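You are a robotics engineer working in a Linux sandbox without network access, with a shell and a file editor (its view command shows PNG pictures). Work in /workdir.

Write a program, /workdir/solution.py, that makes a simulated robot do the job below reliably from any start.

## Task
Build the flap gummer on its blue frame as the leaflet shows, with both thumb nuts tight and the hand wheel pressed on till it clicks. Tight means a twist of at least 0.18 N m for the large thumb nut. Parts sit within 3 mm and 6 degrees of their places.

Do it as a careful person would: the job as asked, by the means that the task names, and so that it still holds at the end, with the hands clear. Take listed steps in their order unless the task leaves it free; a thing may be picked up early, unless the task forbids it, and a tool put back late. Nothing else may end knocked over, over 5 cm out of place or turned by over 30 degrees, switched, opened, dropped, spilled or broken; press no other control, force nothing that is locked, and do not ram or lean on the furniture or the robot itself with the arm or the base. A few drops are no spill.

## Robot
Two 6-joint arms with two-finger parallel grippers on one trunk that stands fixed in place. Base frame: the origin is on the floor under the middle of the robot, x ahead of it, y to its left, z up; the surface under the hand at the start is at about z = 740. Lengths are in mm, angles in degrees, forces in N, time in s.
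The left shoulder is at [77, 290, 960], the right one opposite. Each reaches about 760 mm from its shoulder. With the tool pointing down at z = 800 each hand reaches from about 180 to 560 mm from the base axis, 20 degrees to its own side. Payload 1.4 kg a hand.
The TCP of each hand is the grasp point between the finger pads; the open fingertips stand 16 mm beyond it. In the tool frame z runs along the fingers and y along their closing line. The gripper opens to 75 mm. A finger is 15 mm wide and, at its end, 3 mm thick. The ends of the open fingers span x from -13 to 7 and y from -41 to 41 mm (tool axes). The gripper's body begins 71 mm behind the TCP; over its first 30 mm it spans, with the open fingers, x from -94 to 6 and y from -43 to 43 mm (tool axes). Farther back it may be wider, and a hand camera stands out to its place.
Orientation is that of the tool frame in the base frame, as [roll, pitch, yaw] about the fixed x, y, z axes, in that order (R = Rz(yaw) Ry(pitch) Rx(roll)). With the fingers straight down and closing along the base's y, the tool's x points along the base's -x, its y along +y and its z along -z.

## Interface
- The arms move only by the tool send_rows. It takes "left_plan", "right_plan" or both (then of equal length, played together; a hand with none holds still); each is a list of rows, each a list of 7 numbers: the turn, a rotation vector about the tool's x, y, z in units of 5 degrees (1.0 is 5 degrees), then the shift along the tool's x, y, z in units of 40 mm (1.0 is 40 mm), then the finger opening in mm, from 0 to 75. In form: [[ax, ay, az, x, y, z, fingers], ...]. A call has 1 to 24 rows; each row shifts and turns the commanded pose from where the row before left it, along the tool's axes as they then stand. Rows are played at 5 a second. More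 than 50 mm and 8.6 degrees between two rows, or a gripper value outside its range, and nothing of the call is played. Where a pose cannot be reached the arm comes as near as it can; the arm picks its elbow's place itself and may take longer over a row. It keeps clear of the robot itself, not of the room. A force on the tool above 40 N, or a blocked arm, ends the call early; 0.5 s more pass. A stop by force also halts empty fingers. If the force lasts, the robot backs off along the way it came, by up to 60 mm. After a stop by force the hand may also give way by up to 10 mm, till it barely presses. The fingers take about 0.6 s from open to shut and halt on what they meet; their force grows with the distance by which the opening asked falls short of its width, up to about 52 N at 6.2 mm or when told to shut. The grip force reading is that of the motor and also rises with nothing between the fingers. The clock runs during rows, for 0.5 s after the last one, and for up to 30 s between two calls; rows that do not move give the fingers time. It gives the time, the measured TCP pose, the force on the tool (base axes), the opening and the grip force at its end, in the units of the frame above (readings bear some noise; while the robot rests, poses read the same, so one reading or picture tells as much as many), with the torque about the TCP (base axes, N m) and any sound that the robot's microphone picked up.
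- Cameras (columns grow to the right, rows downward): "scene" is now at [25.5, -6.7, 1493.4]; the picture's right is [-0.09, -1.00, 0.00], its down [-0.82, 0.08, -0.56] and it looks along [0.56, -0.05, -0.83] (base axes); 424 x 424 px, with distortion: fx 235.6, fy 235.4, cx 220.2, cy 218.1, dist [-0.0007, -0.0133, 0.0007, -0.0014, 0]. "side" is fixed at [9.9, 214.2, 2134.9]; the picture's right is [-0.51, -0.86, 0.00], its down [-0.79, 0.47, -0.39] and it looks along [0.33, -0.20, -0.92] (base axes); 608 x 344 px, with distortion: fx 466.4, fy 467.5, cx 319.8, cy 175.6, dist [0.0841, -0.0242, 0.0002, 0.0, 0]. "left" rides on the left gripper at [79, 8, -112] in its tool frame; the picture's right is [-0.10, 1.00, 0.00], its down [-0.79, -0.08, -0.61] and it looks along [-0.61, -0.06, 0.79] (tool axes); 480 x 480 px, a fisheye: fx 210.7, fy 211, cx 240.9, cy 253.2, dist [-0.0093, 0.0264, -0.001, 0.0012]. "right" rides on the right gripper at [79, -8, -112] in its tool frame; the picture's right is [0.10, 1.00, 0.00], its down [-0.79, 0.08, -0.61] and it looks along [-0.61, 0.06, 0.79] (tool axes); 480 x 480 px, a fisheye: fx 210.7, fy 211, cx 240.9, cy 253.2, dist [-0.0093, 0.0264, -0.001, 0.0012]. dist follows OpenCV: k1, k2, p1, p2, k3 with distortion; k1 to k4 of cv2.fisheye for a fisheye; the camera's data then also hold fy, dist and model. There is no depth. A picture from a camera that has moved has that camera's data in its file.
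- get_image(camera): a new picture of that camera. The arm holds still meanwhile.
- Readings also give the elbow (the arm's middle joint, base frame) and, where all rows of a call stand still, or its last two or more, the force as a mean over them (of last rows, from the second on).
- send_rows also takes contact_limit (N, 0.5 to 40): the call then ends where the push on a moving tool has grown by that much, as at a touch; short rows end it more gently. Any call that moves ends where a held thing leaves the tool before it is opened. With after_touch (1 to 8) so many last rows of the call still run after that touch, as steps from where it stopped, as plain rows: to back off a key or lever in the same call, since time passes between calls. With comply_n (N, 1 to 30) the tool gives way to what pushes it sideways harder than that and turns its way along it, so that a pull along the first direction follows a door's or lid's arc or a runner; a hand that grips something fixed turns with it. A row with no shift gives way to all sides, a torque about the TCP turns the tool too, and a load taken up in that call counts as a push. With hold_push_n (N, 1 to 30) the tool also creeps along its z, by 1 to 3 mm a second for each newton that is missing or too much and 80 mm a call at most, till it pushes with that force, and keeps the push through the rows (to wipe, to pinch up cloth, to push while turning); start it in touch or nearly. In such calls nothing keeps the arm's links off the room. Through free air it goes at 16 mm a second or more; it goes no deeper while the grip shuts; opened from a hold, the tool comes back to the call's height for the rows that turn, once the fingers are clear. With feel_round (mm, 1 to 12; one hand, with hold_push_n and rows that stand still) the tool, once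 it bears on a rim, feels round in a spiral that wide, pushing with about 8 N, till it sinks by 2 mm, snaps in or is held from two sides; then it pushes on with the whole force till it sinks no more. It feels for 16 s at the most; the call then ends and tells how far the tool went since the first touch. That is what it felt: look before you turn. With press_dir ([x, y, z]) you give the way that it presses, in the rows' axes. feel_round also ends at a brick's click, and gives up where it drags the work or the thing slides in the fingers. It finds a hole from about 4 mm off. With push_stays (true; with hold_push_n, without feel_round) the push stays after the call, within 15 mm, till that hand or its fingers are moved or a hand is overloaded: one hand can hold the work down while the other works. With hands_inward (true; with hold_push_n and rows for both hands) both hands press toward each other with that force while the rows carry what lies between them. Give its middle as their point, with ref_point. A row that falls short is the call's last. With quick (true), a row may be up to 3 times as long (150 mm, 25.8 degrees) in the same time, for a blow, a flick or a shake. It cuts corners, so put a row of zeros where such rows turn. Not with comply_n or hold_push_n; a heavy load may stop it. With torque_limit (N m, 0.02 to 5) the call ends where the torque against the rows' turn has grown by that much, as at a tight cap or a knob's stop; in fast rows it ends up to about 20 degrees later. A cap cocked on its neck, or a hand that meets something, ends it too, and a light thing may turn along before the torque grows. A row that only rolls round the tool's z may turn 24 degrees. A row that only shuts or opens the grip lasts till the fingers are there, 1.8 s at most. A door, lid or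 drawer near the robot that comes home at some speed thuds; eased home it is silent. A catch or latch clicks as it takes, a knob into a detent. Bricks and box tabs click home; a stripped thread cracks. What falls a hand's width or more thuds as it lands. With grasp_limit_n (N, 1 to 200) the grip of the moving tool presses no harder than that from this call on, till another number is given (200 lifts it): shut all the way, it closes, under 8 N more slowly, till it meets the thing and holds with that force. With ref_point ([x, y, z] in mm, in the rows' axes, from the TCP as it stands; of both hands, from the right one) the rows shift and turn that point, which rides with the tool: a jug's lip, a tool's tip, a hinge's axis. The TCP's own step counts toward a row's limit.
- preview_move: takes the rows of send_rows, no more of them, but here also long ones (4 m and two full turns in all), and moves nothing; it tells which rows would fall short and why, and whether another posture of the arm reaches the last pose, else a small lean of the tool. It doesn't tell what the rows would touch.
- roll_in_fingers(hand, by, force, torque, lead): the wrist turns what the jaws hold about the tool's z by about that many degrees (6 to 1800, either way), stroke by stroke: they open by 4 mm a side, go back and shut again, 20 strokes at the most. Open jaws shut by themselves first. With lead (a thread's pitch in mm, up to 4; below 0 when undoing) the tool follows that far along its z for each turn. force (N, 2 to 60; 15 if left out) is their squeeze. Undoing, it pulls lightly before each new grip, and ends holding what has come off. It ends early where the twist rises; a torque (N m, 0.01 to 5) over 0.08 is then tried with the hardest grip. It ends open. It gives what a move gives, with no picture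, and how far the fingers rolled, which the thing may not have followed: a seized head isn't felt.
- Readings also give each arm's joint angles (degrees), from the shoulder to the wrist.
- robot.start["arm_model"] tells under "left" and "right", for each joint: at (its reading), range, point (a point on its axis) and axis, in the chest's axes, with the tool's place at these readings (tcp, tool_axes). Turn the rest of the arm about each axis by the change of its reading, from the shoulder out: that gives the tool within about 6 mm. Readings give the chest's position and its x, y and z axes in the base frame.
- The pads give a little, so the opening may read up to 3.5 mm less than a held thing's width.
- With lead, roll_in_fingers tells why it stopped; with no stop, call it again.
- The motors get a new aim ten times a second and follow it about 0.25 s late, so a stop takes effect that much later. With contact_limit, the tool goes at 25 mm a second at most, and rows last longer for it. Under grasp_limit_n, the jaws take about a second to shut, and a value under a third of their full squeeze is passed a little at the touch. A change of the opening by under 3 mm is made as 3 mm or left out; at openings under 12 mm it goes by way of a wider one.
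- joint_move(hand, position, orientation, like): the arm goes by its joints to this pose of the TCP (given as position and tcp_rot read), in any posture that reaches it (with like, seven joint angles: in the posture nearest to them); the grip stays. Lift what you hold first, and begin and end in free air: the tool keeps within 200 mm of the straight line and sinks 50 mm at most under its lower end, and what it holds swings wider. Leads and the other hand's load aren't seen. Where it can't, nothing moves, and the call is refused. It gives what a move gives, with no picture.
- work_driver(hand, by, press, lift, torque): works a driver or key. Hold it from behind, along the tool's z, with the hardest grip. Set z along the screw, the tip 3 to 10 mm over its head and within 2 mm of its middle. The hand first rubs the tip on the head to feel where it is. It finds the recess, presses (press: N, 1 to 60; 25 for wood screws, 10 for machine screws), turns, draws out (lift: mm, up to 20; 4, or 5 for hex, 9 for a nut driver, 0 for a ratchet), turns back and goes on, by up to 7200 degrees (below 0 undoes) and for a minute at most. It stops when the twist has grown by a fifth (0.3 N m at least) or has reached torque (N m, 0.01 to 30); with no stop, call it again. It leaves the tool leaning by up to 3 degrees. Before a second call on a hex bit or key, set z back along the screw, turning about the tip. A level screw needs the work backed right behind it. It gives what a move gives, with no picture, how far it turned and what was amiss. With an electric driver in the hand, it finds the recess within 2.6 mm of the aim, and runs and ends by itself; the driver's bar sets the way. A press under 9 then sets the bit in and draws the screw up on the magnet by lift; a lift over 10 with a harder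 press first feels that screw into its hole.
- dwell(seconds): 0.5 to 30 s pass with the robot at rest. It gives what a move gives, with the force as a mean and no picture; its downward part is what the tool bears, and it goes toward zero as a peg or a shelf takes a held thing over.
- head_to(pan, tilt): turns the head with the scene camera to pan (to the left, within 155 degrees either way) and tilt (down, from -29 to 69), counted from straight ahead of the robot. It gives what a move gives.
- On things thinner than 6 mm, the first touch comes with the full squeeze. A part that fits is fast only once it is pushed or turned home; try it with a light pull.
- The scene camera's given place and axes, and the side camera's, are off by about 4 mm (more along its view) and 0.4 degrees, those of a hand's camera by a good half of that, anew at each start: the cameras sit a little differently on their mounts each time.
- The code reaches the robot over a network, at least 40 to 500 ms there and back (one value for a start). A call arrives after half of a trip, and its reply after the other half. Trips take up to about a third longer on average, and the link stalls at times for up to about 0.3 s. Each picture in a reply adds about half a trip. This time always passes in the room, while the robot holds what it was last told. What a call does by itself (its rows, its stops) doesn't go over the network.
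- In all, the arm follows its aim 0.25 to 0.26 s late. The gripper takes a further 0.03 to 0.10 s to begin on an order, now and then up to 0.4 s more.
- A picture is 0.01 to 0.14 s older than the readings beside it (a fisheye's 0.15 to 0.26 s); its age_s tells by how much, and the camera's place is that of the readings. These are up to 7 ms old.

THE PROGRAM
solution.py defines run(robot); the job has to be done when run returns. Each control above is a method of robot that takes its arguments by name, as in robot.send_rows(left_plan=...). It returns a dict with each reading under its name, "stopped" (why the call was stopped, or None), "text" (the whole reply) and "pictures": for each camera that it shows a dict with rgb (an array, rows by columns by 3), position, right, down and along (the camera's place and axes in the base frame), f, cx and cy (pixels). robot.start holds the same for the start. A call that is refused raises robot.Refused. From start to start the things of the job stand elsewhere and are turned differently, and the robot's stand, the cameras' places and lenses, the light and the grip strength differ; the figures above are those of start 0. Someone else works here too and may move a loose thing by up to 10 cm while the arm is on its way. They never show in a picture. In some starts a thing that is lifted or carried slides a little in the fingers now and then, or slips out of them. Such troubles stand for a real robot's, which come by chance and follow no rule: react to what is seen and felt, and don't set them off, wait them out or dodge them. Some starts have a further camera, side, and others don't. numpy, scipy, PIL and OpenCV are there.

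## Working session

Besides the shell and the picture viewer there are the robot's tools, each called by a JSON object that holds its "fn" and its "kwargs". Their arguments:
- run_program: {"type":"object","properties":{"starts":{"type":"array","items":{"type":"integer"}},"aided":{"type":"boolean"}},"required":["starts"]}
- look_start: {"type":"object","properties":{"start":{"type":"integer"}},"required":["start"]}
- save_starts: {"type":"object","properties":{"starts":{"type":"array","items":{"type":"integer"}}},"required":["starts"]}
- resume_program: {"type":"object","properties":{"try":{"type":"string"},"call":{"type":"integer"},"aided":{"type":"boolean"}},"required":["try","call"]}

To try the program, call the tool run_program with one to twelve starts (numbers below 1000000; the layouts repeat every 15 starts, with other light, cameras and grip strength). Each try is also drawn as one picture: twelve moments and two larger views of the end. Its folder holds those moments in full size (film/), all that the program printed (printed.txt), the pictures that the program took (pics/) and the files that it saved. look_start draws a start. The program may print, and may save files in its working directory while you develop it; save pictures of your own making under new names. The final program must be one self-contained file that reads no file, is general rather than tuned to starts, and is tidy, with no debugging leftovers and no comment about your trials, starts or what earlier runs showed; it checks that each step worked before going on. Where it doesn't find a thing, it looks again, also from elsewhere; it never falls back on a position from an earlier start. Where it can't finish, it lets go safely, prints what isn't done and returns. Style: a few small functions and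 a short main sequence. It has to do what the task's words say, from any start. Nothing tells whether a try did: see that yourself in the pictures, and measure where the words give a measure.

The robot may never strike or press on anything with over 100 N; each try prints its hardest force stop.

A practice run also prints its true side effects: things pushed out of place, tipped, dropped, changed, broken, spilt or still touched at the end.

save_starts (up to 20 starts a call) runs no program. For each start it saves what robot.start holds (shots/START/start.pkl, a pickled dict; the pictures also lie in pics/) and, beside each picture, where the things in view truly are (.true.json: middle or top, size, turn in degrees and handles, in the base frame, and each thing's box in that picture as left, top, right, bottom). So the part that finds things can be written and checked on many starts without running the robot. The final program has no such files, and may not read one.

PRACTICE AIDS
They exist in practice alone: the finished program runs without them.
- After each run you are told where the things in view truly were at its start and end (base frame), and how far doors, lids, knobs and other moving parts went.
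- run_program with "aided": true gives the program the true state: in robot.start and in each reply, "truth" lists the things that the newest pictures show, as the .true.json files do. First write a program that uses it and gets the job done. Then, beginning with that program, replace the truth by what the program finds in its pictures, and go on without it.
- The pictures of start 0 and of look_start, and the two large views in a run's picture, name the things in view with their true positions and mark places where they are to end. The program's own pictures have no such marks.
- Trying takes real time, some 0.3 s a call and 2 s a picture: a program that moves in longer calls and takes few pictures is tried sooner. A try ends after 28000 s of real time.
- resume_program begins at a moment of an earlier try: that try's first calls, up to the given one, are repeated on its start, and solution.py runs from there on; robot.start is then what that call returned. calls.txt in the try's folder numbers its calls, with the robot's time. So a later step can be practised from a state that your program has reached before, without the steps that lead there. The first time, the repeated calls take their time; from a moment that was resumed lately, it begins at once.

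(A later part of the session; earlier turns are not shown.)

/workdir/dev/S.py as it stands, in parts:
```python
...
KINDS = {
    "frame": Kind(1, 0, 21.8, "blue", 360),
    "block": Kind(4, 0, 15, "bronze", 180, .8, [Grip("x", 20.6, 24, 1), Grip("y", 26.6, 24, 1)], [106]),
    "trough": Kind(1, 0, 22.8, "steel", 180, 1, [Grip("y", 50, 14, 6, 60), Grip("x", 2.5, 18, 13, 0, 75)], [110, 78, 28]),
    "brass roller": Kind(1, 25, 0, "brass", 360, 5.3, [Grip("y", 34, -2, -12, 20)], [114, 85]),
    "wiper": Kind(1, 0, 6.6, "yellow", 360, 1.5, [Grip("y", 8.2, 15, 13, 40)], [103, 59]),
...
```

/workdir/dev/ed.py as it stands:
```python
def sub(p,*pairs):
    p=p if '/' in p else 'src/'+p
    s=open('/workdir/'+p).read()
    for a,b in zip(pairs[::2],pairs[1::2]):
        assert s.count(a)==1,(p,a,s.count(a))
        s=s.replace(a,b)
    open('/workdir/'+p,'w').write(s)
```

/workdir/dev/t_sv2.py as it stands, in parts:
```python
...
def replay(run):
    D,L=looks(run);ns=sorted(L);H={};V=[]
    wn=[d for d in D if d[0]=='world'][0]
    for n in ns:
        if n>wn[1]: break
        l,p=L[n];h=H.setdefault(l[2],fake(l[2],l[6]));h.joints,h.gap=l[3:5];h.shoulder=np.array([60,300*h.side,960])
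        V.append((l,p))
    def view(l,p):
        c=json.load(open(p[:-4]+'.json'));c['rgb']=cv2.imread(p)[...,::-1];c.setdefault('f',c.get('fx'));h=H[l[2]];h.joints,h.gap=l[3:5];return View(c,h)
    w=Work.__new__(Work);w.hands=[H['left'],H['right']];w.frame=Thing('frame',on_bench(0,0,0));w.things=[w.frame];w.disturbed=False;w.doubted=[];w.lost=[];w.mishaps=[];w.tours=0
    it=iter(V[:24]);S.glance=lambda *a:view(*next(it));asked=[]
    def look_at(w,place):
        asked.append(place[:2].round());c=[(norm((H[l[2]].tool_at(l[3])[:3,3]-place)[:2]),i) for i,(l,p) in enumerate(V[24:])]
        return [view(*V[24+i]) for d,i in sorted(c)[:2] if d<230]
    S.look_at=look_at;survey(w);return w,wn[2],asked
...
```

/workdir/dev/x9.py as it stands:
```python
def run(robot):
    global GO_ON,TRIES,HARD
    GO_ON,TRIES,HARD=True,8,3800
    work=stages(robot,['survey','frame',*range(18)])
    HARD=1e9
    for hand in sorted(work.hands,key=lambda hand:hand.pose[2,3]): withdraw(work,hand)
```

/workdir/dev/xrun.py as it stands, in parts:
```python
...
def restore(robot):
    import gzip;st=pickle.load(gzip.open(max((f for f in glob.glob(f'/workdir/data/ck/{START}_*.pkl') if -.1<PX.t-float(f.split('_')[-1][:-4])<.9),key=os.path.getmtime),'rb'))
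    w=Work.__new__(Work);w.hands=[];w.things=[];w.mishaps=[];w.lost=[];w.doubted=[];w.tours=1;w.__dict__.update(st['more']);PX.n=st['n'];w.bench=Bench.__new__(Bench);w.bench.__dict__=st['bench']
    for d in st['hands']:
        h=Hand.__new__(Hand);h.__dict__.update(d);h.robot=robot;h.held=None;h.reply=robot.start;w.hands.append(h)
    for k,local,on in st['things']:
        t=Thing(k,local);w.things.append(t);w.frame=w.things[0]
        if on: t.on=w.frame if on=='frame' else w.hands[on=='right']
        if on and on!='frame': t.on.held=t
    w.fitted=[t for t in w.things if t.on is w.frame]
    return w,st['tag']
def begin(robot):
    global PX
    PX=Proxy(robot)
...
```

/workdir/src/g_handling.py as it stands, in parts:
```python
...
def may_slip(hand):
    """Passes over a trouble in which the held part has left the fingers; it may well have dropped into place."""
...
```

```bash
cd /workdir && cat src/g_handling.py
```

```text
# ---------------------------------------------------------------- handling parts

class Work:
    """The robot's hands and what is known about the bench."""

    def __init__(self, robot):
        self.hands, self.frame = [Hand(robot, "left"), Hand(robot, "right")], Thing("frame", on_bench(0, 0, 0))
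        self.things, self.bench, self.tours = [self.frame], None, 0
        self.fitted, self.reserved, self.mishaps, self.lost, self.doubted = [], [], [], [], []

    @property
    def loose(self):
        return [thing for thing in self.besides(self.frame) if thing.kind in KINDS and not thing.on]

    def besides(self, *things):
        return [thing for thing in self.things if thing not in things]

    def forget(self, *parts):
        """Strikes out parts whose places are in doubt; they will be sought there first."""
        self.things = self.besides(*parts)
        self.lost += [(part.kind, part.place) for part in parts]

    def mishap(self):
        """Notes the pose of the hand that is at work as one to avoid, and gives that hand."""
        hand = min(self.hands, key=lambda hand: hand.pose[2, 3])
        self.mishaps.append(hand.pose)
        hand.lead = np.zeros(6)
        return hand

    def trust(self, part):
        """Less than 1 where such a part was thought to lie before, and could not be taken."""
        return max(.5, .75 ** sum(kind == part.kind and norm(place - part.place) < 30 for kind, place in self.doubted))

    def in_frame(self, part):
        return (inv(self.frame.pose) @ part.pose)[:3, 3]


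def lifted(tool, height):
    return shift(z=height - tool[2, 3]) @ tool


def park(work, hand):
    joints = np.array([60 * hand.side, -25, 15, -10, 0, 0.0])
    if np.abs(hand.joints - joints).max() > 8:
        cross(work, hand, hand.tool_at(joints))


def travel(work, hand, goal):
    """Takes a hand up, over everything and down to a pose, once the other hand is out of the way."""
    park(work, work.hands[hand.side > 0])
    cross(work, hand, goal)


def cross(work, hand, goal):
    start, load = hand.pose, carry(hand.held.local, hand.held.shape.points[::9]) if hand.held else np.zeros((1, 3))
    for height in max(start[2, 3], goal[2, 3]) + np.arange(0, 260, 20):
        over = np.linspace(*(hand.nearest(lifted(tool, height)) for tool in (start, goal)), 24)
        points = np.hstack([hand.hull(over, max(hand.gap, hand.opening)), carry(hand.tool_at(over), load)])
        low, inner = points[points[..., 2] < BENCH + 150], hand.tool_at(over)[:, :2, 3]
        midway = (norm(low[:, :2] - inner[0]) > 130) & (norm(low[:, :2] - inner[-1]) > 130)
        if (clearance(points, work.besides(hand.held)).min() > 18 and points[..., 2].min() > BENCH + 50
                and not (work.bench and work.bench.at(work.bench.strange, low[midway]).any())):
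            break
    hand.glide([*hand.way(start, lifted(start, height)), *over, *hand.way(lifted(goal, height), goal)])
    hand.jump(hand.aim)


def track(work, view, thing, spread, reach=0, guess=None):
    """Fits a thing in a view near where it is thought to be."""
    rigid = [part for part in work.fitted if part.kind in RIGID and thing is work.frame]
    shape, others = assembly(*rigid) if rigid else thing.shape, work.besides(thing, *rigid)
    guess, start = thing.pose if guess is None else guess, thing.pose
    spread = np.where(["roller" not in thing.kind, 1, KINDS[thing.kind].period, 1, 1, 1], spread, .01)
    try:
        if reach:
            guess = start = slide(view, shape, guess, reach, others)[0]
        return refine(view, shape, guess, spread, others, start=start)
    except Trouble:
        return Fit(view, guess, 0, None)


def see_frame(work, view, reach=0):
    frame = work.frame
    guess, fits = levelled("frame", frame.pose), []
    for wider, yaw in ((reach, 0), (10, 0), (25, 0), *[(25 + yaw, s * yaw) for yaw in (5, 11, 17) for s in BOTH]):
        fits.append(track(work, view, frame, [1, 1, 3, 5, 5, 4], wider, guess @ pose(about("z", yaw))))
        if fits[-1].share > .38:
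            break
    fit = max(fits, key=lambda fit: fit.share)
    if fit.share < .27:
        raise Trouble("the frame is not where it was")
    frame.put(fit.pose)


def see_held(work, view):
    """Measures how the held part lies in the fingers, which leave it free only along their pads. It is taken to have
    slipped only if that explains the picture much better. Of the wheel and of the small parts a picture tells neither
    the tilt nor the distance."""
    hand, part = view.hand, view.hand.held
    closing, start, fits = np.abs(part.local[1, :3]), part.local, []
    free = np.where([part.kind == "wheel", False, part.kind in SMALL], .04, 1)
    tilting = .2 if part.kind == "wiper" else .7 + .5 * free.min()
    spread = np.r_[np.where(closing > .7, tilting, .7), free * np.where(closing > .7, .4, [3, 3, 1.5])]
    slips = [(0, 0, 0), (0, -5, 0), (0, 5, 0), (0, 0, 5), *[(s * tilt, 0, 0) for tilt in (6, 12, 19) for s in BOTH]]
    for tilt, along, down in slips[:None if free.min() == 1 else 4]:
        slid = free * (along * np.cross(closing, UP) - down * UP)
        part.local = inv(PAD) @ pose(about("y", tilt)) @ PAD @ start @ shift(*slid)
        fits.append(track(work, view, part, spread, guess=None if fits else hand.pose @ part.anchor))
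        if fits[0].share > .55:
            break
    fit, part.local = max(fits, key=lambda fit: fit.share * (1.3 if fit is fits[0] else 1)), start
    if fit.share < .25:
        raise Trouble(f"the {part.kind} is not in the fingers as it was")
    part.put(fit.pose, hand, fit is not fits[0])


def see_lying(work, hand, part, reach):
    """Measures where a part lies, and which way round."""
    view, flips = hand.look(), (0, 180) if KINDS[part.kind].period == 360 and reach > 9 else (0,)
    spread = in_axes(part.pose, [1, 1, 6, reach / 2 + 1, reach / 2 + 1, 2.5])
    fit = max((track(work, view, part, spread, reach, pose(about("z", flip) @ part.pose[:3, :3], part.place)) for flip in flips),
              key=lambda fit: fit.share)
    share = fit.share * min(1, .15 + bench_around(view, Thing(part.kind, fit.pose), work.besides(part)))
    if share < (.35 if norm((fit.pose - part.pose)[:2, 3]) < 25 else .45):
        raise Trouble(f"the {part.kind} is not where it was")
    part.put(fit.pose)


def along_sight(part, eye, rise):
    """Shifts a part till it lies that much higher, mostly along the line of sight, where a picture tells least."""
    ray = unit(part.place - eye)
    way = 25 * ray[2] * ray + UP
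    part.put(shift(*way * rise / way[2]) @ part.pose, part.on)


def widest(work, part, tool, least, most):
    """The widest opening between these two that keeps the fingers well off all but the part."""
    gaps, others = range(int(min(most, 75)), int(least), -4), work.besides(part)
    return next((gap for gap in gaps if clearance(carry(tool, finger_points(gap)), others) > 6), min(least, 75))


def shut_on(hand, part, width):
    hand.grip(0, KINDS[part.kind].squeeze)
    if abs(hand.gap - width + 1.5) > 4 or not hand.gripping:
        raise Trouble(f"the fingers did not get the {part.kind}")
    hand.held = part


def close_in(hand, part, goal):
    """Brings the open fingers around a part. Where they reach down to the bench, its level corrects the part's place."""
    def height(tool):
        return carry(tool, finger_points(round(hand.opening)))[:, 2].min() - part.corners[:, 2].min()

    bottom = carry(levelled(part.kind, part.pose), part.shape.corners)[:, 2].min()
    eye, touch = hand.eye, height(goal()) < 1.5 and bottom < BENCH + 2
    for _ in range(2):
        hand.move(shift(z=6 * touch) @ goal(), .3)
        hand.settle(goal(), goal()[:3, 3], np.array([2, 2, 2, 1.5, 1.5, 1.2]), touch, 3)
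        if touch:
            hand.dip(hand.pose[:3, 3], height(hand.pose) + 8)
            if height(hand.pose) > 9:
                raise Trouble(f"the fingers do not get down beside the {part.kind}")
            along_sight(part, eye, height(hand.pose) - 2.2)
        if not touch or norm((hand.pose - goal())[:3, 3]) < 4:
            return


def pick(work, part, leg):
    """Takes a part up, unless it turns out to lie so differently that a new plan is due."""
    hand, grasp, expected = leg.hand, leg.grasp, part.pose
    approach = inv(part.pose) @ leg.source @ grasp.tool

    def goal():
        return pose((levelled(part.kind, part.pose) @ approach)[:3, :3], (part.pose @ approach)[:3, 3])

    hand.opening = 75
    travel(work, hand, shift(z=75) @ goal())
    see_lying(work, hand, part, 20)
    off = difference(expected, part.pose)
    if norm(off[:3]) > 12 or norm(off[3:]) > 15 or hand.margin(goal()) < .5:
        part.put(levelled(part.kind, part.pose))
        return False
    hand.opening = widest(work, part, goal(), leg.opening, min(grasp.width + 36, grasp.width * 3.6))
    try:
        hand.move(shift(z=part.corners[:, 2].max() + 22 - goal()[2, 3]) @ goal(), .6)
        see_lying(work, hand, part, 0)
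    except Trouble:
        hand.move(shift(z=75) @ goal())
        see_lying(work, hand, part, 0)
    close_in(hand, part, goal)
    off = difference(hand.pose, goal()) * [0, 1, 0, 1, 0, 1]
    shut_on(hand, part, grasp.width)
    part.put(hand.pose @ nudge(off) @ inv(grasp.tool), hand)
    hand.move(shift(z=35) @ hand.pose, .6)
    return True


def reach_of(work, part):
    return min(norm((hand.shoulder - part.place)[:2]) for hand in work.hands)


def sliding_way(work, part, wish, distance):
    """The direction in which to slide a part, and where to press it, from its middle: into free room, partly along
    its length, and mostly so if it is narrow enough to topple."""
    sizes, ways = np.ptp(part.shape.corners, axis=0), about("z", np.arange(0, 360, 5))[:, :, 0]
    axis = part.pose[:3, sizes.argmax()] * [1, 1, 0] * (sizes.max() > 50 and KINDS[part.kind].period > 0)
    room = work.bench.room([thing.corners for thing in work.besides(part) if thing.kind != "rest" or part.kind != "table"])
    free = sum(work.bench.at(room, carry(part.pose, part.shape.points) + far * ways[:, None]).min(1).clip(0, 12)
               for far in (.4 * distance, distance))
    way = ways[(ways @ wish + np.abs(ways @ axis) * (3.5 if sizes[2] > sizes[:2].min() else 1) + free / 12).argmax()]
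    return way, axis * np.sign(axis @ way) * sizes.max() / 4


def draw_nearer(work, part):
    """Presses the shut fingertips on a part that cannot be gripped where it lies, or on the trough's floor, and
    slides it away; the table, right off its rest."""
    hand = min(work.hands, key=lambda hand: norm(hand.shoulder - part.place))
    inward = unit((hand.shoulder - part.place) * [1, 1, 0])
    distance = 140 if part.corners[:, 2].min() > BENCH + 7 else 60
    way, handle = sliding_way(work, part, inward * (1 if reach_of(work, part) > 600 else .2), distance)
    swing = np.degrees(np.arctan2(-inward[1], -inward[0]))

    def tools(turns):
        spot = np.r_[(part.corners.mean(0) + handle)[:2], part.corners[:, 2].max() + 2]
        return pose(turns, spot - (part.kind == "trough") * (21 * UP + 8 * inward)) @ shift(z=-16)

    turns = np.array([about("z", swing) @ about("y", -tilt) @ about("z", spin) @ DOWN
                      for tilt in range(0, 62, 3) for spin in range(-110, 111, 10)])
    costs = strain(hand, tools(turns), 30) + 20 * turns[:, 2, 2]
    costs = [cost + crowding(work.bench, hand, tool, 0, work.besides(part), 1) if np.isfinite(cost) else cost
             for cost, tool in zip(costs, tools(turns))]
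    if not np.isfinite(min(costs)):
        raise Trouble(f"the {part.kind} is out of reach")
    hand.opening, turned = 75, turns[np.argmin(costs)]
    travel(work, hand, shift(z=80) @ tools(turned))
    see_lying(work, hand, part, 20)
    hand.grip(0)
    lower(hand, shift(z=6) @ tools(turned))
    tip = (hand.pose @ shift(z=16))[:3, 3]
    hand.dip(tip, 14)
    part.put(part.pose, hand)
    hand.lead = hand.give(hand.joints, tip, 2 * way - 4 * UP)
    for stage in line(hand.pose, shift(*way * distance) @ hand.pose, 20):
        hand.move(lifted(stage, hand.pose[2, 3]), .15, False)
    part.put(levelled(part.kind, part.pose))
    release(hand)
    hand.grip(75)
    see_lying(work, hand, part, 30)


def holding(hand, where):
    """The tool's pose that brings the held part to where."""
    return where @ inv(hand.held.local)


def release(hand, away=50 * UP, opening=None):
    """Stops pushing, opens the fingers and takes them away."""
    hand.lead, hand.held = np.zeros(6), None
    hand.grip(hand.opening, hand.squeeze)
    hand.grip(opening or min(75, hand.gap + 20))
    hand.move(shift(*away) @ hand.pose, .5, False)


def let_go(work, hand, on=None, away=40 * UP):
    part = hand.held
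    part.put(part.pose, on)
    release(hand, away, widest(work, part, hand.pose, hand.gap + 8, hand.gap + 22))


def lower(hand, goal, free=True):
    """Goes to a pose in short stages, each of which makes up for the error of the one before."""
    for stage in line(hand.pose, goal, 24):
        hand.move(stage, .3, free)


def set_down(work, hand, where, anyhow=False):
    """Sets the held part on the bench, unless it meets something well above it."""
    part = hand.held
    travel(work, hand, holding(hand, shift(z=30) @ where))
    with contextlib.suppress(Trouble):
        see_held(work, hand.look())
    lower(hand, holding(hand, shift(z=8) @ where))
    hand.move(holding(hand, shift(z=-7) @ where), .2, False)
    if part.place[2] > where[2, 3] + 14 and not anyhow:
        work.bench.bare = work.bench.bare > work.bench.covered([part.corners], 30)
        raise Trouble(f"something is in the way of the {part.kind}")
    let_go(work, hand)
    part.put(levelled(part.kind, part.pose))


def line_up(work, hand, where, dip):
    """Brings the held part to a pose in the frame's axes, by what the camera sees of both."""
    turns = min(1.5, 45 / hand.held.shape.radius)
    for _ in range(2):
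        view, before = hand.look(), hand.joints
        see_held(work, view)
        see_frame(work, view)
        goal = work.frame.pose @ where
        hand.settle(holding(hand, goal), goal[:3, 3], np.array([1.2, 1.2, turns, .6, .6, .6]), dip)
        if np.abs(hand.joints - before).max() < .7:
            break


def enter(work, hand, seat, gate, depth=5):
    """Lines the held part up over the mouth of a fit and lowers it in. If it catches, the likeliest place that is
    left is tried; the camera errs most along its line of sight."""
    part, mouth, missed = hand.held, shift(z=gate - seat[2, 3]) @ seat, []
    offs, inside = np.mgrid[-4:4.1:.25, -4:4.1:.25, 0:1].reshape(3, -1).T, max(gate - depth, seat[2, 3] + 4)
    for _ in range(12 if part.kind in SMALL else 4):
        lower(hand, holding(hand, work.frame.pose @ shift(z=8) @ mouth))
        sight = unit((part.place - hand.eye) @ work.frame.pose[:3, :3] * [1, 1, 0])
        odds = (1 + (offs @ sight / 2) ** 2 + (offs @ np.cross(UP, sight) / 1.3) ** 2) ** -1.5
        for miss in missed:
            odds *= 1 - .8 * np.exp(-(norm(offs - miss) / 1.5) ** 2)
        aim = shift(*offs[odds.argmax()]) @ mouth
        line_up(work, hand, aim, True)
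        hand.dip(part.place, work.in_frame(part)[2] - gate + 13)
        if part.kind not in SMALL and work.in_frame(part)[2] > inside:
            hand.move(holding(hand, work.frame.pose @ shift(z=-13) @ aim), .2, False)
        if work.in_frame(part)[2] < inside:
            return
        if part.kind in SMALL and 2 - depth < (high := work.in_frame(part)[2] - gate) < 6.5:
            along_sight(part, hand.eye, -high)
        missed.append((work.in_frame(part) - mouth[:3, 3]) * [1, 1, 0])
    raise Trouble(f"the {part.kind} does not go in")


def arrive(work, hand, where):
    """Brings the held part to a pose in the frame's axes, from afar."""
    travel(work, hand, holding(hand, work.frame.pose @ where))
    view = hand.look()
    see_held(work, view)
    see_frame(work, view, 12)


def sink(work, hand, seat):
    """Lowers the held part along its guides. One that jams is held loosely, so that it can right itself."""
    part, level, kind = hand.held, seat[2, 3], KINDS[hand.held.kind]
    for squeeze in (kind.squeeze, 7 + 3 * kind.weight):
        hand.squeeze = squeeze
        lower(hand, holding(hand, work.frame.pose @ shift(z=-5) @ seat), False)
        if work.in_frame(part)[2] < level + 2.5:
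            return True
    if work.in_frame(part)[2] > level + max(5, .6 * (kind.gates[-1] - level)):
        hand.squeeze = kind.squeeze
        raise Trouble(f"the {part.kind} sticks on its way down")
    return False


def see_mounted(work, view, part, seat, heights):
    """Looks for a part at these heights over its seat. Gives by how much it is turned and shifted, if it shows."""
    with contextlib.suppress(Trouble):
        see_frame(work, view)
    fits, tilts = [], np.where([KINDS[part.kind].period == 0, part.kind in SMALL], .3, 2)
    for height in heights:
        part.put(work.frame.pose @ shift(z=height) @ seat, work.frame)
        fits.append(track(work, view, part, [*tilts, 2, 1.2, 1.2, 2]))
    fit = max(fits, key=lambda fit: fit.share + (fit is fits[0]) * (.2 if fit.share > .5 else .1))
    part.put(work.frame.pose @ seat, work.frame)
    return np.r_[difference(part.pose, fit.pose)[:3], (fit.pose - part.pose)[:3, 3]] if fit.share > .22 else None


@contextlib.contextmanager
def may_slip(hand):
    """Passes over a trouble in which the held part has left the fingers; it may well have dropped into place."""
    try:
        yield
    except Trouble:
        if hand.gripping:
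            raise


def mount(work, hand, seat):
    """Lowers the held part to its seat and lets go of it; if it does not sit well, takes it again and starts over.
    The table comes in from the front, under the caps."""
    part, frame, width = hand.held, work.frame, hand.gap + 1
    gates, level, local, sunk = KINDS[part.kind].gates, seat[2, 3], part.local, False
    mouth = shift(0, -16 * (part.kind == "table"), gates[0] - level) @ seat
    arrive(work, hand, shift(z=30) @ mouth)
    if part.kind == "table":
        lower(hand, holding(hand, frame.pose @ shift(z=8) @ mouth))
    for last in (False, False, False, True):
        with may_slip(hand):
            for gate in gates:
                enter(work, hand, seat, gate)
            local, sunk = part.local, sink(work, hand, seat)
        let_go(work, hand, frame, (gates[0] + 15 - level) * UP)
        off = see_mounted(work, hand.look(), part, seat, (0, 6, 12, 20, 30))
        if off is None and not sunk:
            break
        if off is None or norm(off[:3]) < 4 and norm(off[3:] * [1, 1, .7 if part.kind in SMALL else 1]) < 5.5 or sunk and last:
            return
        try:
            lower(hand, frame.pose @ shift(z=max(0, off[5])) @ seat @ inv(local))
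            shut_on(hand, part, width)
        except Trouble:
            release(hand)
            if see_mounted(work, hand.look(), part, seat, [0]) is None:
                break
            return
        part.put(hand.pose @ local, hand)
    raise Trouble(f"the {part.kind} does not sit at its place")
```

```bash
cd /workdir && cat src/i_frame.py src/j_fasten.py src/k_main.py
```

```text
# ---------------------------------------------------------------- bringing the frame within reach

OUTLINE = np.array([(x, y, 0) for x in range(-105, 106, 15) for y in range(-70, 71, 14) if abs(x) == 105 or abs(y) == 70])
# The room that the hand wheel needs, and the friction of the frame on the bench: its force and its lever.
APRON = np.mgrid[105:171:13, -25:56:16, 0:1].reshape(3, -1).T
DRAG, LEVER = 19.0, 107.0
# The frame is towed in straight strokes by one of its pins, which is free to turn between the fingers.
PULLS = [(shift(s * x, y, z), heading) for s in BOTH for x, y, z in ((66, -51.1, 77), (90, 35.4, 123))
         for heading in range(0, 360, 20)]
Tow = collections.namedtuple("Tow", "cost effort path strokes")


def trailing(pin, heading):
    """The frame's poses, in the axes of the first, while a pin is drawn along a straight line."""
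    path, step = [np.eye(4)], about("z", heading) @ [20, 0, 0]
    for _ in range(6):
        at = (path[-1] @ pin)[:3, 3]
        lever = (at - path[-1][:3, 3]) * [1, 1, 0]
        swing = about("z", np.degrees(np.cross(lever, step)[2] / (LEVER ** 2 + lever @ lever)))
        path.append(pose(swing, at + step) @ shift(*-at) @ path[-1])
    return path


def swept(path, margin):
    """The frame's corners along a path, and with a margin at its end."""
    return [*carry(np.array(path), OUTLINE), carry(path[-1], OUTLINE + margin * np.sign(OUTLINE)), carry(path[-1], APRON)]


def in_the_way(work, path):
    chart = work.bench.covered(swept(path, 14), 12)
    return [part for part in work.loose if part.kind not in ("brass roller", "red roller", "table")
            and work.bench.at(chart, part.corners).any()]


def from_shoulders(work, places):
    return (places[..., None, :] - [hand.shoulder for hand in work.hands]) * [1, 1, 0]


def awkwardness(work, sites, room):
    """A rough cost of building at these sites: seats far from the shoulders or near the trunk, the hand wheel's end
    turned away, the rollers' hand too far off, and too little room around."""
    kinds, seats = zip(*STEPS)
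    places = carry(sites, np.array(seats)[:, :3, 3])
    rays = from_shoulders(work, places)
    reach, wheel = norm(rays), kinds.index("wheel")
    away = np.einsum("...ij,...j->...i", unit(rays[..., wheel, :, :]), sites[..., :3, 0])
    side = norm(from_shoulders(work, next(part.place for part in work.loose if part.kind == "brass roller"))).argmin()
    return (np.maximum(reach.min(-1) - 455, 0) @ [.2 if kind == "nut" else .015 for kind in kinds]
            + np.maximum(290 - places[..., 0].min(-1), 0) / 4
            + (40 * np.maximum(away + .1, 0) + np.maximum(reach[..., wheel, :] - 500, 0) / 6).min(-1)
            + np.maximum(reach[..., kinds.index("brass roller"), side] - 540, 0) / 5
            + 20 * np.exp(-work.bench.at(room, carry(sites, OUTLINE)).min(-1) / 10))


def hindrance(work, site):
    """What the seats cost beyond the least with the frame here. The rollers cannot be set down on their way."""
    things, costs = [Thing("frame", site), *[thing for thing in work.things if thing.kind in ("rack", "rest")]], []
    for kind, seat in STEPS:
        goal = seat_station(work, kind, site @ seat, things)
        sources = [start_station(work, part) for part in work.loose if part.kind == kind and "roller" in kind]
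        costs.append(route(*sources or [goal], goal)[0] - (22 if kind == "wheel" else 16))
    return np.clip(costs, 0, 200).sum() / 2


def distinct(tows):
    """The cheapest of the tows that end at about the same site, the cheapest first."""
    cells = {}
    for tow in sorted(tows, key=lambda tow: tow.cost):
        cells.setdefault(tuple((tow.path[-1][:2, [0, 3]] // [.25, 50]).ravel()), tow)
    return list(cells.values())


def tows(work):
    """Ways to tow the frame, from none to several strokes."""
    bench, start = work.bench, levelled("frame", work.frame.pose)
    fixed = [thing.corners for thing in work.things if thing.kind in ("rack", "rest", "table")]
    room, lane, litter = bench.room(fixed), bench.room(fixed, False), bench.covered([part.corners for part in work.loose], 12)
    least = min(15, bench.at(lane, carry(start, OUTLINE)).min())
    pins, paths = np.array([[pin] for pin, _ in PULLS]), np.array([trailing(*pull) for pull in PULLS])
    found = beam = [Tow(awkwardness(work, start, room), 0, [start], [])]
    for _ in range(7):
        longer = []
        for tow in beam:
            ways = tow.path[-1] @ paths
            outlines, grips = carry(ways, OUTLINE), (ways @ pins)[..., :3, 3]
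            able = (bench.at(lane, outlines).min(-1) >= least) & (norm(from_shoulders(work, grips)).min(-1) < 640) & (grips[..., 0] > 260)
            efforts = tow.effort + 4 + np.cumsum(np.where(able, .15 + .3 * bench.at(litter, outlines).any(-1), np.inf), 1)
            costs = efforts + awkwardness(work, ways, room)
            longer += [Tow(costs[i, n], efforts[i, n], [*tow.path, *ways[i, 1:n + 1]], [*tow.strokes, (pins[i, 0], ways[i, :n + 1])])
                       for i, n in np.argwhere(costs < tow.cost + 15) if n in (2, 4, 6)]
        beam = distinct(longer)[:80]
        found = found + beam
    return found[0], distinct(found[1:])


def tow_hold(work, pin, path):
    """The best hand for a stroke, and its tool's pose at the start; or None."""
    places, choices = (path @ pin)[:, :3, 3], []
    for hand, yaw, tilt in itertools.product(work.hands, range(0, 360, 15), range(-40, 51, 10)):
        tools = pose(about("z", yaw) @ about("y", -tilt) @ DOWN, places) @ PAD
        if np.isfinite(cost := strain(hand, tools, 30).max()):
            cost += max(yielding(hand, tool, (DRAG + 2) * unit(places[-1] - places[0])) for tool in tools[[0, -1]])
            choices.append((cost + unlucky(work, tools).max(), hand, tools))
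    for cost, hand, tools in sorted(choices, key=lambda choice: choice[0]):
        rooms = (crowding(work.bench, hand, tool, 26, [Thing("frame", where), *work.besides(work.frame)], 2)
                 for tool, where in zip(tools[::2], path[::2]))
        if np.isfinite(cost) and np.isfinite(sum(rooms)):
            return hand, tools[0]


def choose_tow(work):
    """The tow after which the frame is best put together."""
    stay, others = tows(work)
    best = stay.cost + hindrance(work, stay.path[0]), stay
    for tow in others[:40]:
        cost = tow.cost + 1.5 * len(in_the_way(work, tow.path))
        if cost < best[0] and (cost := cost + hindrance(work, tow.path[-1])) < best[0] and tow_hold(work, *tow.strokes[0]):
            best = cost, tow
    return best[1]


def take_pin(work, hand, hold):
    """Shuts the fingers on a pin; hold is the tool's pose in the frame's axes."""
    hand.opening = 26
    travel(work, hand, shift(z=60) @ work.frame.pose @ hold)
    see_frame(work, hand.look(), 15)
    hand.move(shift(z=30) @ work.frame.pose @ hold, .5)
    see_frame(work, hand.look())
    goal = work.frame.pose @ hold
    lower(hand, goal)
    hand.settle(goal, goal[:3, 3], np.array([3, 3, 3, 1.2, 1.2, 1.5]), tries=3)
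    hand.grip(0)


def drag(work, hand, pin, path):
    """Tows the frame by the gripped pin, leading the soft joints by what the friction takes."""
    start, learned = hand.pose, np.zeros(6)
    for before, after in [*zip(path, path[1:]), path[-2:], path[-2:]]:
        if not hand.gripping:
            raise Trouble("the pin is not between the fingers")
        step = np.r_[(after - before)[:3, 3], LEVER * np.radians(difference(before, after)[2])]
        goal = shift(*((after - path[0]) @ pin)[:3, 3]) @ start
        joints = hand.nearest(goal)
        hand.lead = learned + hand.give(joints, goal[:3, 3], DRAG * unit(step)[:3])
        hand.glide([joints], .3, False)
        learned = np.clip(learned + .4 * (joints - hand.joints), -8, 8)
        work.frame.put(shift(*(hand.pose - goal)[:2, 3]) @ after)


def pull(work, pin, path):
    """Tows the frame by one stroke and looks where it has got to."""
    hand, tool = tow_hold(work, pin, path) or (None, None)
    if hand:
        try:
            take_pin(work, hand, inv(path[0]) @ tool)
            drag(work, hand, pin, levelled("frame", work.frame.pose) @ inv(path[0]) @ path)
        except Trouble:
            work.mishap()
        release(hand, 70 * UP)
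        see_frame(work, hand.look(), 20)


def clear_way(work, path):
    """Sets aside the loose parts that lie on this path of the frame, or beside its end."""
    for part in sorted(in_the_way(work, path), key=lambda part: norm(part.place)):
        with contextlib.suppress(Trouble):
            if part in work.things:
                set_aside(work, part, path[-1])


def bring_frame(work):
    """Clears a way and tows the frame to where the hands can work on it."""
    for _ in range(12):
        tow = choose_tow(work)
        work.reserved = swept(tow.path, 25)
        if not tow.strokes:
            break
        clear_way(work, tow.path)
        try:
            pull(work, *tow.strokes[0])
        except Trouble:
            take_stock(work, "brass roller")
    work.reserved = swept([work.frame.pose], 25)


# ---------------------------------------------------------------- thumb nuts and hand wheel

# The twist, in N m, that counts as tight: well over what is asked, since the joints' friction is in the reading.
TIGHT = .36


def sweep(hand, axis, tool):
    """The tool's poses in a clockwise turn about the z axis of a pose, as far as the arm follows."""
    tools = axis @ pose(about("z", -np.arange(0, 240, 5))) @ inv(axis) @ tool
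    return tools[:max(2, np.argmin(np.r_[strain(hand, tools, 5) < 9, False]))]


def longest_sweep(work, nut):
    """The hand and the poses for the longest free turn of a nut; a slight tilt keeps the wrist over the stud."""
    sweeps = []
    for hand, yaw, tilt in itertools.product(work.hands, range(0, 360, 5), (0, 6, 12, 20, 30)):
        tools = sweep(hand, nut.pose, nut.pose @ pose(about("z", yaw) @ about("y", -tilt) @ DOWN, 6 * UP) @ PAD)
        sweeps.append((len(tools) - abs(tilt - 12) / 4 - 2 * unlucky(work, tools).max(), hand, tools))
    for _, hand, tools in sorted(sweeps, key=lambda item: -item[0]):
        if len(tools) > 4 and all(np.isfinite(crowding(work.bench, hand, tool, 45, work.besides(nut), -2)) for tool in tools[::4]):
            return hand, tools
    raise Trouble("there is no room to turn the nut")


def twist(hand, tools):
    """Turns what the fingers hold, pressing lightly. Gives the torque at the end."""
    hand.lead = hand.give(hand.joints, tools[0, :3, 3], -4 * UP)
    hand.glide(hand.joints_for(tools[1:]), 1.25, False)
    hand.lead = np.zeros(6)
    return hand.reply[hand.name + "_wrist_torque"][2]


def tighten(hand, tools):
    """Turns the nut with a firm grip, a little at a time, till it is tight or the stroke ends."""
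    hand.grip(0)
    return any(twist(hand, tools[first:first + 13]) > TIGHT for first in range(0, len(tools) - 1, 12))


def turn_down(work, nut, seat):
    """Turns a nut that is on its stud, stroke by stroke, till it is tight; gently as long as it runs free."""
    frame, height, torque = work.frame, 6.5, 0
    nut.put(frame.pose @ seat, frame)
    hand, tools = longest_sweep(work, nut)
    stroke, hand.opening = inv(frame.pose) @ tools, 45
    travel(work, hand, shift(z=35) @ tools[0])
    see_frame(work, hand.look(), 10)
    lower(hand, frame.pose @ stroke[0])
    for _ in range(1400 // len(stroke)):
        off = see_mounted(work, hand.look(), nut, seat, (height, 0, 3, 7))
        if off is None:
            raise Trouble("the nut is not on its stud")
        height, tools = off[5], frame.pose @ stroke
        hand.settle(tools[0], nut.place, np.array([2, 2, 4, 1.2, 1.2, 2]), tries=2)
        if norm((hand.pose - tools[0])[:3, 3]) > 8:
            raise Trouble("the fingers do not get down to the nut")
        if height > 4.2 and torque < .1:
            hand.grip(0, 20)
            torque = twist(hand, tools)
        elif tighten(hand, tools):
            return release(hand)
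        hand.grip(45)
        hand.glide(hand.joints_for(tools[norm(hand.joints_for(tools) - hand.joints).argmin()::-1]), 1.25)
        hand.jump(hand.aim)
    raise Trouble("the nut does not get tight")


def screw_on(work, hand, seat):
    """Sets the held nut on its stud and screws it down."""
    nut, gate = hand.held, KINDS["nut"].gates[0]
    arrive(work, hand, shift(z=gate + 30 - seat[2, 3]) @ seat)
    with may_slip(hand):
        enter(work, hand, seat, gate, 2.4)
    with contextlib.suppress(Trouble):
        twist(hand, sweep(hand, pose(place=nut.place), hand.pose))
    let_go(work, hand, work.frame, 30 * UP)
    for _ in range(3):
        with contextlib.suppress(Trouble):
            return turn_down(work, nut, seat)
        release(work.mishap())
    turn_down(work, nut, seat)


def push_home(hand, goal, way):
    """Pushes what the fingers hold along a direction, harder and harder, till it snaps in."""
    start, hand.heard = pose(goal[:3, :3], hand.pose[:3, 3]), ""
    for force in range(4, 33, 4):
        hand.lead = hand.give(hand.joints, hand.held.place, force * way)
        hand.move(shift(*way * ((hand.pose - start)[:3, 3] @ way + 2)) @ start, .1, False)
        if "snap" in hand.heard or "click" in hand.heard:
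            return True
    return False


def feel_height(work, hand, seat):
    """Lets the held wheel's hub down on the shaft's end, which tells how high it truly is."""
    wheel, resting = hand.held, shift(6, 0, 12.2) @ seat
    lower(hand, holding(hand, work.frame.pose @ shift(z=15) @ resting))
    line_up(work, hand, resting, True)
    for _ in range(4):
        before = wheel.place[2]
        hand.dip(wheel.place, 10)
        if before - wheel.place[2] < 4.5:
            return along_sight(wheel, hand.eye, resting[2, 3] - work.in_frame(wheel)[2])
    raise Trouble("the wheel's hub does not meet the shaft")


def thread(work, hand, seat):
    """Rubs the held wheel's hub up and down the shaft's end; tells whether it slid over it."""
    wheel, frame = hand.held, work.frame
    for out, rise in ((19, 18), (18, 0)):
        lower(hand, holding(hand, frame.pose @ shift(out, 0, rise) @ seat))
    hand.settle(holding(hand, frame.pose @ shift(17) @ seat), wheel.place, np.array([1.5, 1.5, 1.5, .6, .6, .6]))
    for rise in (0, 0, 5, -5, 8, -8, 0):
        hand.lead = hand.give(hand.joints, wheel.place, -3 * frame.pose[:3, 0])
        out = work.in_frame(wheel)[0] - seat[0, 3]
        hand.move(holding(hand, frame.pose @ shift(min(out - 2, 13), 0, rise) @ seat), .06, False)
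        if (off := work.in_frame(wheel) - seat[:3, 3])[0] < 9:
            return norm(off[1:]) < 5
    return False


def press_on(work, hand, seat):
    """Slides the held hand wheel on to the roller's shaft and presses till it clicks."""
    frame = work.frame
    arrive(work, hand, shift(25, 0, 35) @ seat)
    for attempt, aside in enumerate((0, -2, 2, 0, -3.5, 3.5, -1, 1, -5, 5)):
        if attempt % 3 == 0:
            feel_height(work, hand, seat)
        with contextlib.suppress(Trouble):
            if thread(work, hand, shift(y=aside) @ seat) and push_home(hand, holding(hand, frame.pose @ seat), -frame.pose[:3, 0]):
                return let_go(work, hand, frame, frame.pose[:3, :3] @ [30, 0, 30])
        if not hand.gripping:
            break
        hand.lead = np.zeros(6)
        for rise in (work.in_frame(hand.held)[2] - seat[2, 3], 30):
            lower(hand, holding(hand, frame.pose @ shift(22, 0, rise) @ seat), False)
    raise Trouble("the hand wheel does not click")


# ---------------------------------------------------------------- the job

TRIES = 14


def recover(work, part, trouble, leg=None):
    """After a mishap: puts a part that is still held back where it came from, or else looks for it."""
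    print(f"Trying again, since {trouble}.")
    hand, place = work.mishap(), part.place
    if hand.held and hand.gripping:
        with contextlib.suppress(Trouble):
            hand.move(shift(z=max(0, BENCH + 150 - part.corners[:, 2].min())) @ hand.pose, .5, False)
            return set_down(work, hand, leg.source, True)
    work.forget(part)
    work.doubted.append((part.kind, place))
    release(hand)
    search(work, part.kind, place)


def take_along(work, part, legs):
    """Takes a part along the first of its legs, to a free place or to its seat; tells whether it got there."""
    leg = legs[0]
    seat = inv(work.frame.pose) @ leg.target
    try:
        if not pick(work, part, leg):
            return False
        if len(legs) > 1:
            set_down(work, leg.hand, leg.target)
        else:
            {"nut": screw_on, "wheel": press_on}.get(part.kind, mount)(work, leg.hand, seat)
            work.fitted.append(part)
        return True
    except (Trouble, leg.hand.robot.Refused) as trouble:
        recover(work, part, trouble, leg)
        return False


def set_aside(work, part, site):
    """Moves a part to a free place from which it is easily mounted once the frame stands at this site."""
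    for _ in range(3):
        legs = plan(work, part, seat_station(work, part.kind, site @ dict(STEPS)[part.kind], []), False)[1]
        if not legs or take_along(work, part, legs) or part not in work.things:
            return


def advance(work, kind, seat, attempt):
    """Brings the handiest part of a kind one move nearer to its seat; tells whether it is mounted."""
    plans = [(*plan(work, part, seat_station(work, kind, work.frame.pose @ seat, work.besides(part))), part)
             for part in work.loose if part.kind == kind]
    if not plans:
        return take_stock(work, kind)
    _, legs, part = min(plans, key=lambda item: item[0])
    fussy = reach_of(work, part) > 600 and kind in ("cap", "nut", "trough", "table") and attempt < 3
    if "roller" not in kind and route(*[start_station(work, part)] * 2)[0] > (30 if fussy else 70):
        try:
            return draw_nearer(work, part)
        except Trouble as trouble:
            return recover(work, part, trouble)
    if not legs:
        clear_way(work, [work.frame.pose])
        return take_stock(work, kind)
    return take_along(work, part, legs) and len(legs) == 1


def deliver(work, kind, seat):
    for attempt in range(TRIES):
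        with contextlib.suppress(Trouble):
            if advance(work, kind, seat, attempt):
                return
    raise Unfinished(f"the {kind} could not be fitted")


def withdraw(work, hand):
    """Opens a hand and takes it out of the way."""
    with contextlib.suppress(Trouble):
        if hand.opening == 0:
            release(hand)
        hand.opening = 75
        park(work, hand)


def run(robot):
    work, steps = Work(robot), list(STEPS)
    try:
        take_stock(work, "brass roller")
        bring_frame(work)
        while steps:
            deliver(work, *steps[0])
            del steps[0]
    except (Trouble, Unfinished, robot.Refused) as reason:
        print(f"Stopping, since {reason}. Not fitted: {', '.join(kind for kind, _ in steps)}.")
    for hand in sorted(work.hands, key=lambda hand: hand.pose[2, 3]):
        withdraw(work, hand)
```

```bash
cd /workdir && ./py - <<'E'
from ed import sub
sub('dev/ck.py',"    return w\ndef yawof","    w.fitted=[t for t in w.things if t.on is w.frame]\n    for k in('lost','doubted'): w.__dict__.setdefault(k,[])\n    return w\ndef yawof")
sub('dev/t_sv2.py',"w.tours=0","w.tours=0;w.fitted=[]")
sub('g_handling.py',"gates, level, local, sunk = KINDS[part.kind].gates, seat[2, 3], part.local, False","gates, level, local = KINDS[part.kind].gates, seat[2, 3], part.local",
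"        with may_slip(hand):\n            for gate in gates:","        sunk = False\n        with may_slip(hand):\n            for gate in gates:")
E
cat dev/mk.sh; cat dev/off.py | head -20; dev/mk.sh dev/xrun.py dev/x9.py; nproc; free -g; ls data/ck | wc -l; ls runs | tail -12
(for r in 024_start55 024_start46 024_start69 024_start53; do ./py dev/t_sv2.py $r & done; wait) 2>&1 | tail
```

```text
#!/bin/bash
# usage: dev/mk.sh [extra files]  -> solution.py = src/*.py + extra
cd /workdir; cat src/[a-y]_*.py "$@" > solution.py; cat src/[a-y]_*.py > dev/S.py; python3 -m py_compile solution.py
from S import *
import pickle,time,glob
from tools import save,grid
np.set_printoptions(precision=2,suppress=True,linewidth=200)
NM={'gummer frame':'frame','bearing block':'block','brass gumming roller':'brass roller','red pressure roller':'red roller','paste trough':'trough','wiper bar':'wiper','feed table':'table','guide fence':'fence','cap plate':'cap','rubber buffer':'buffer','large thumb nut':'nut','hand wheel':'wheel'}
def fake(name,mount):
    h=Hand.__new__(Hand);h.name=name;h.side=1 if name=='left' else -1;h.offsets=np.zeros(6);h.mount=mount;return h
def load(s):
    log,_,tr=pickle.load(open(f'/workdir/runs/007_start{s}/log.pkl','rb'));H={};V=[];th={}
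    for e in log:
        h=H.setdefault(e['hand'],fake(e['hand'],e['mount']));h.joints,h.gap=e['q'],e['gap'];V.append(View(e['pic'],h));V[-1].raw=e['pic']['rgb']
        for t in e['truth']: th[(t['name'],round(t['centre'][0]/9),round(t['centre'][1]/9))]=t
    return H,V,[(NM.get(t['name'],t['name']),np.array(t['centre']),t['yaw']) for t in th.values()]
def overlay(view,items,zoom=1,crop=False,size=500):
    im=(255*np.clip(view.rgb*view.white/255,0,1)**.7).astype(np.uint8);E=[]
    for shape,where,others in items:
        try: e=Edges(view,shape,where,others,1500)
        except Trouble: continue
        e.search(3);E.append((e.pixels,e.match(np.zeros(len(e.pixels)),1)[1]))
    lo=np.zeros(2,int)
2
               total        used        free      shared  buff/cache   available
Mem:               3           0           3           0           0           3
Swap:              0           0           0
460
023_start58
023_start64
024_start29
024_start35
024_start45
024_start46
024_start47
024_start52
024_start53
024_start55
024_start57
024_start69
024_start53 cpu 32 MB 357 21 differ [] looks 0
024_start69 cpu 36 MB 364 21 differ [] looks 2
024_start46 cpu 37 MB 323 21 differ [] looks 7
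024_start55 cpu 42 MB 323 21 differ [('nut', array([ 717., -172.,  740.]))] looks 2
```

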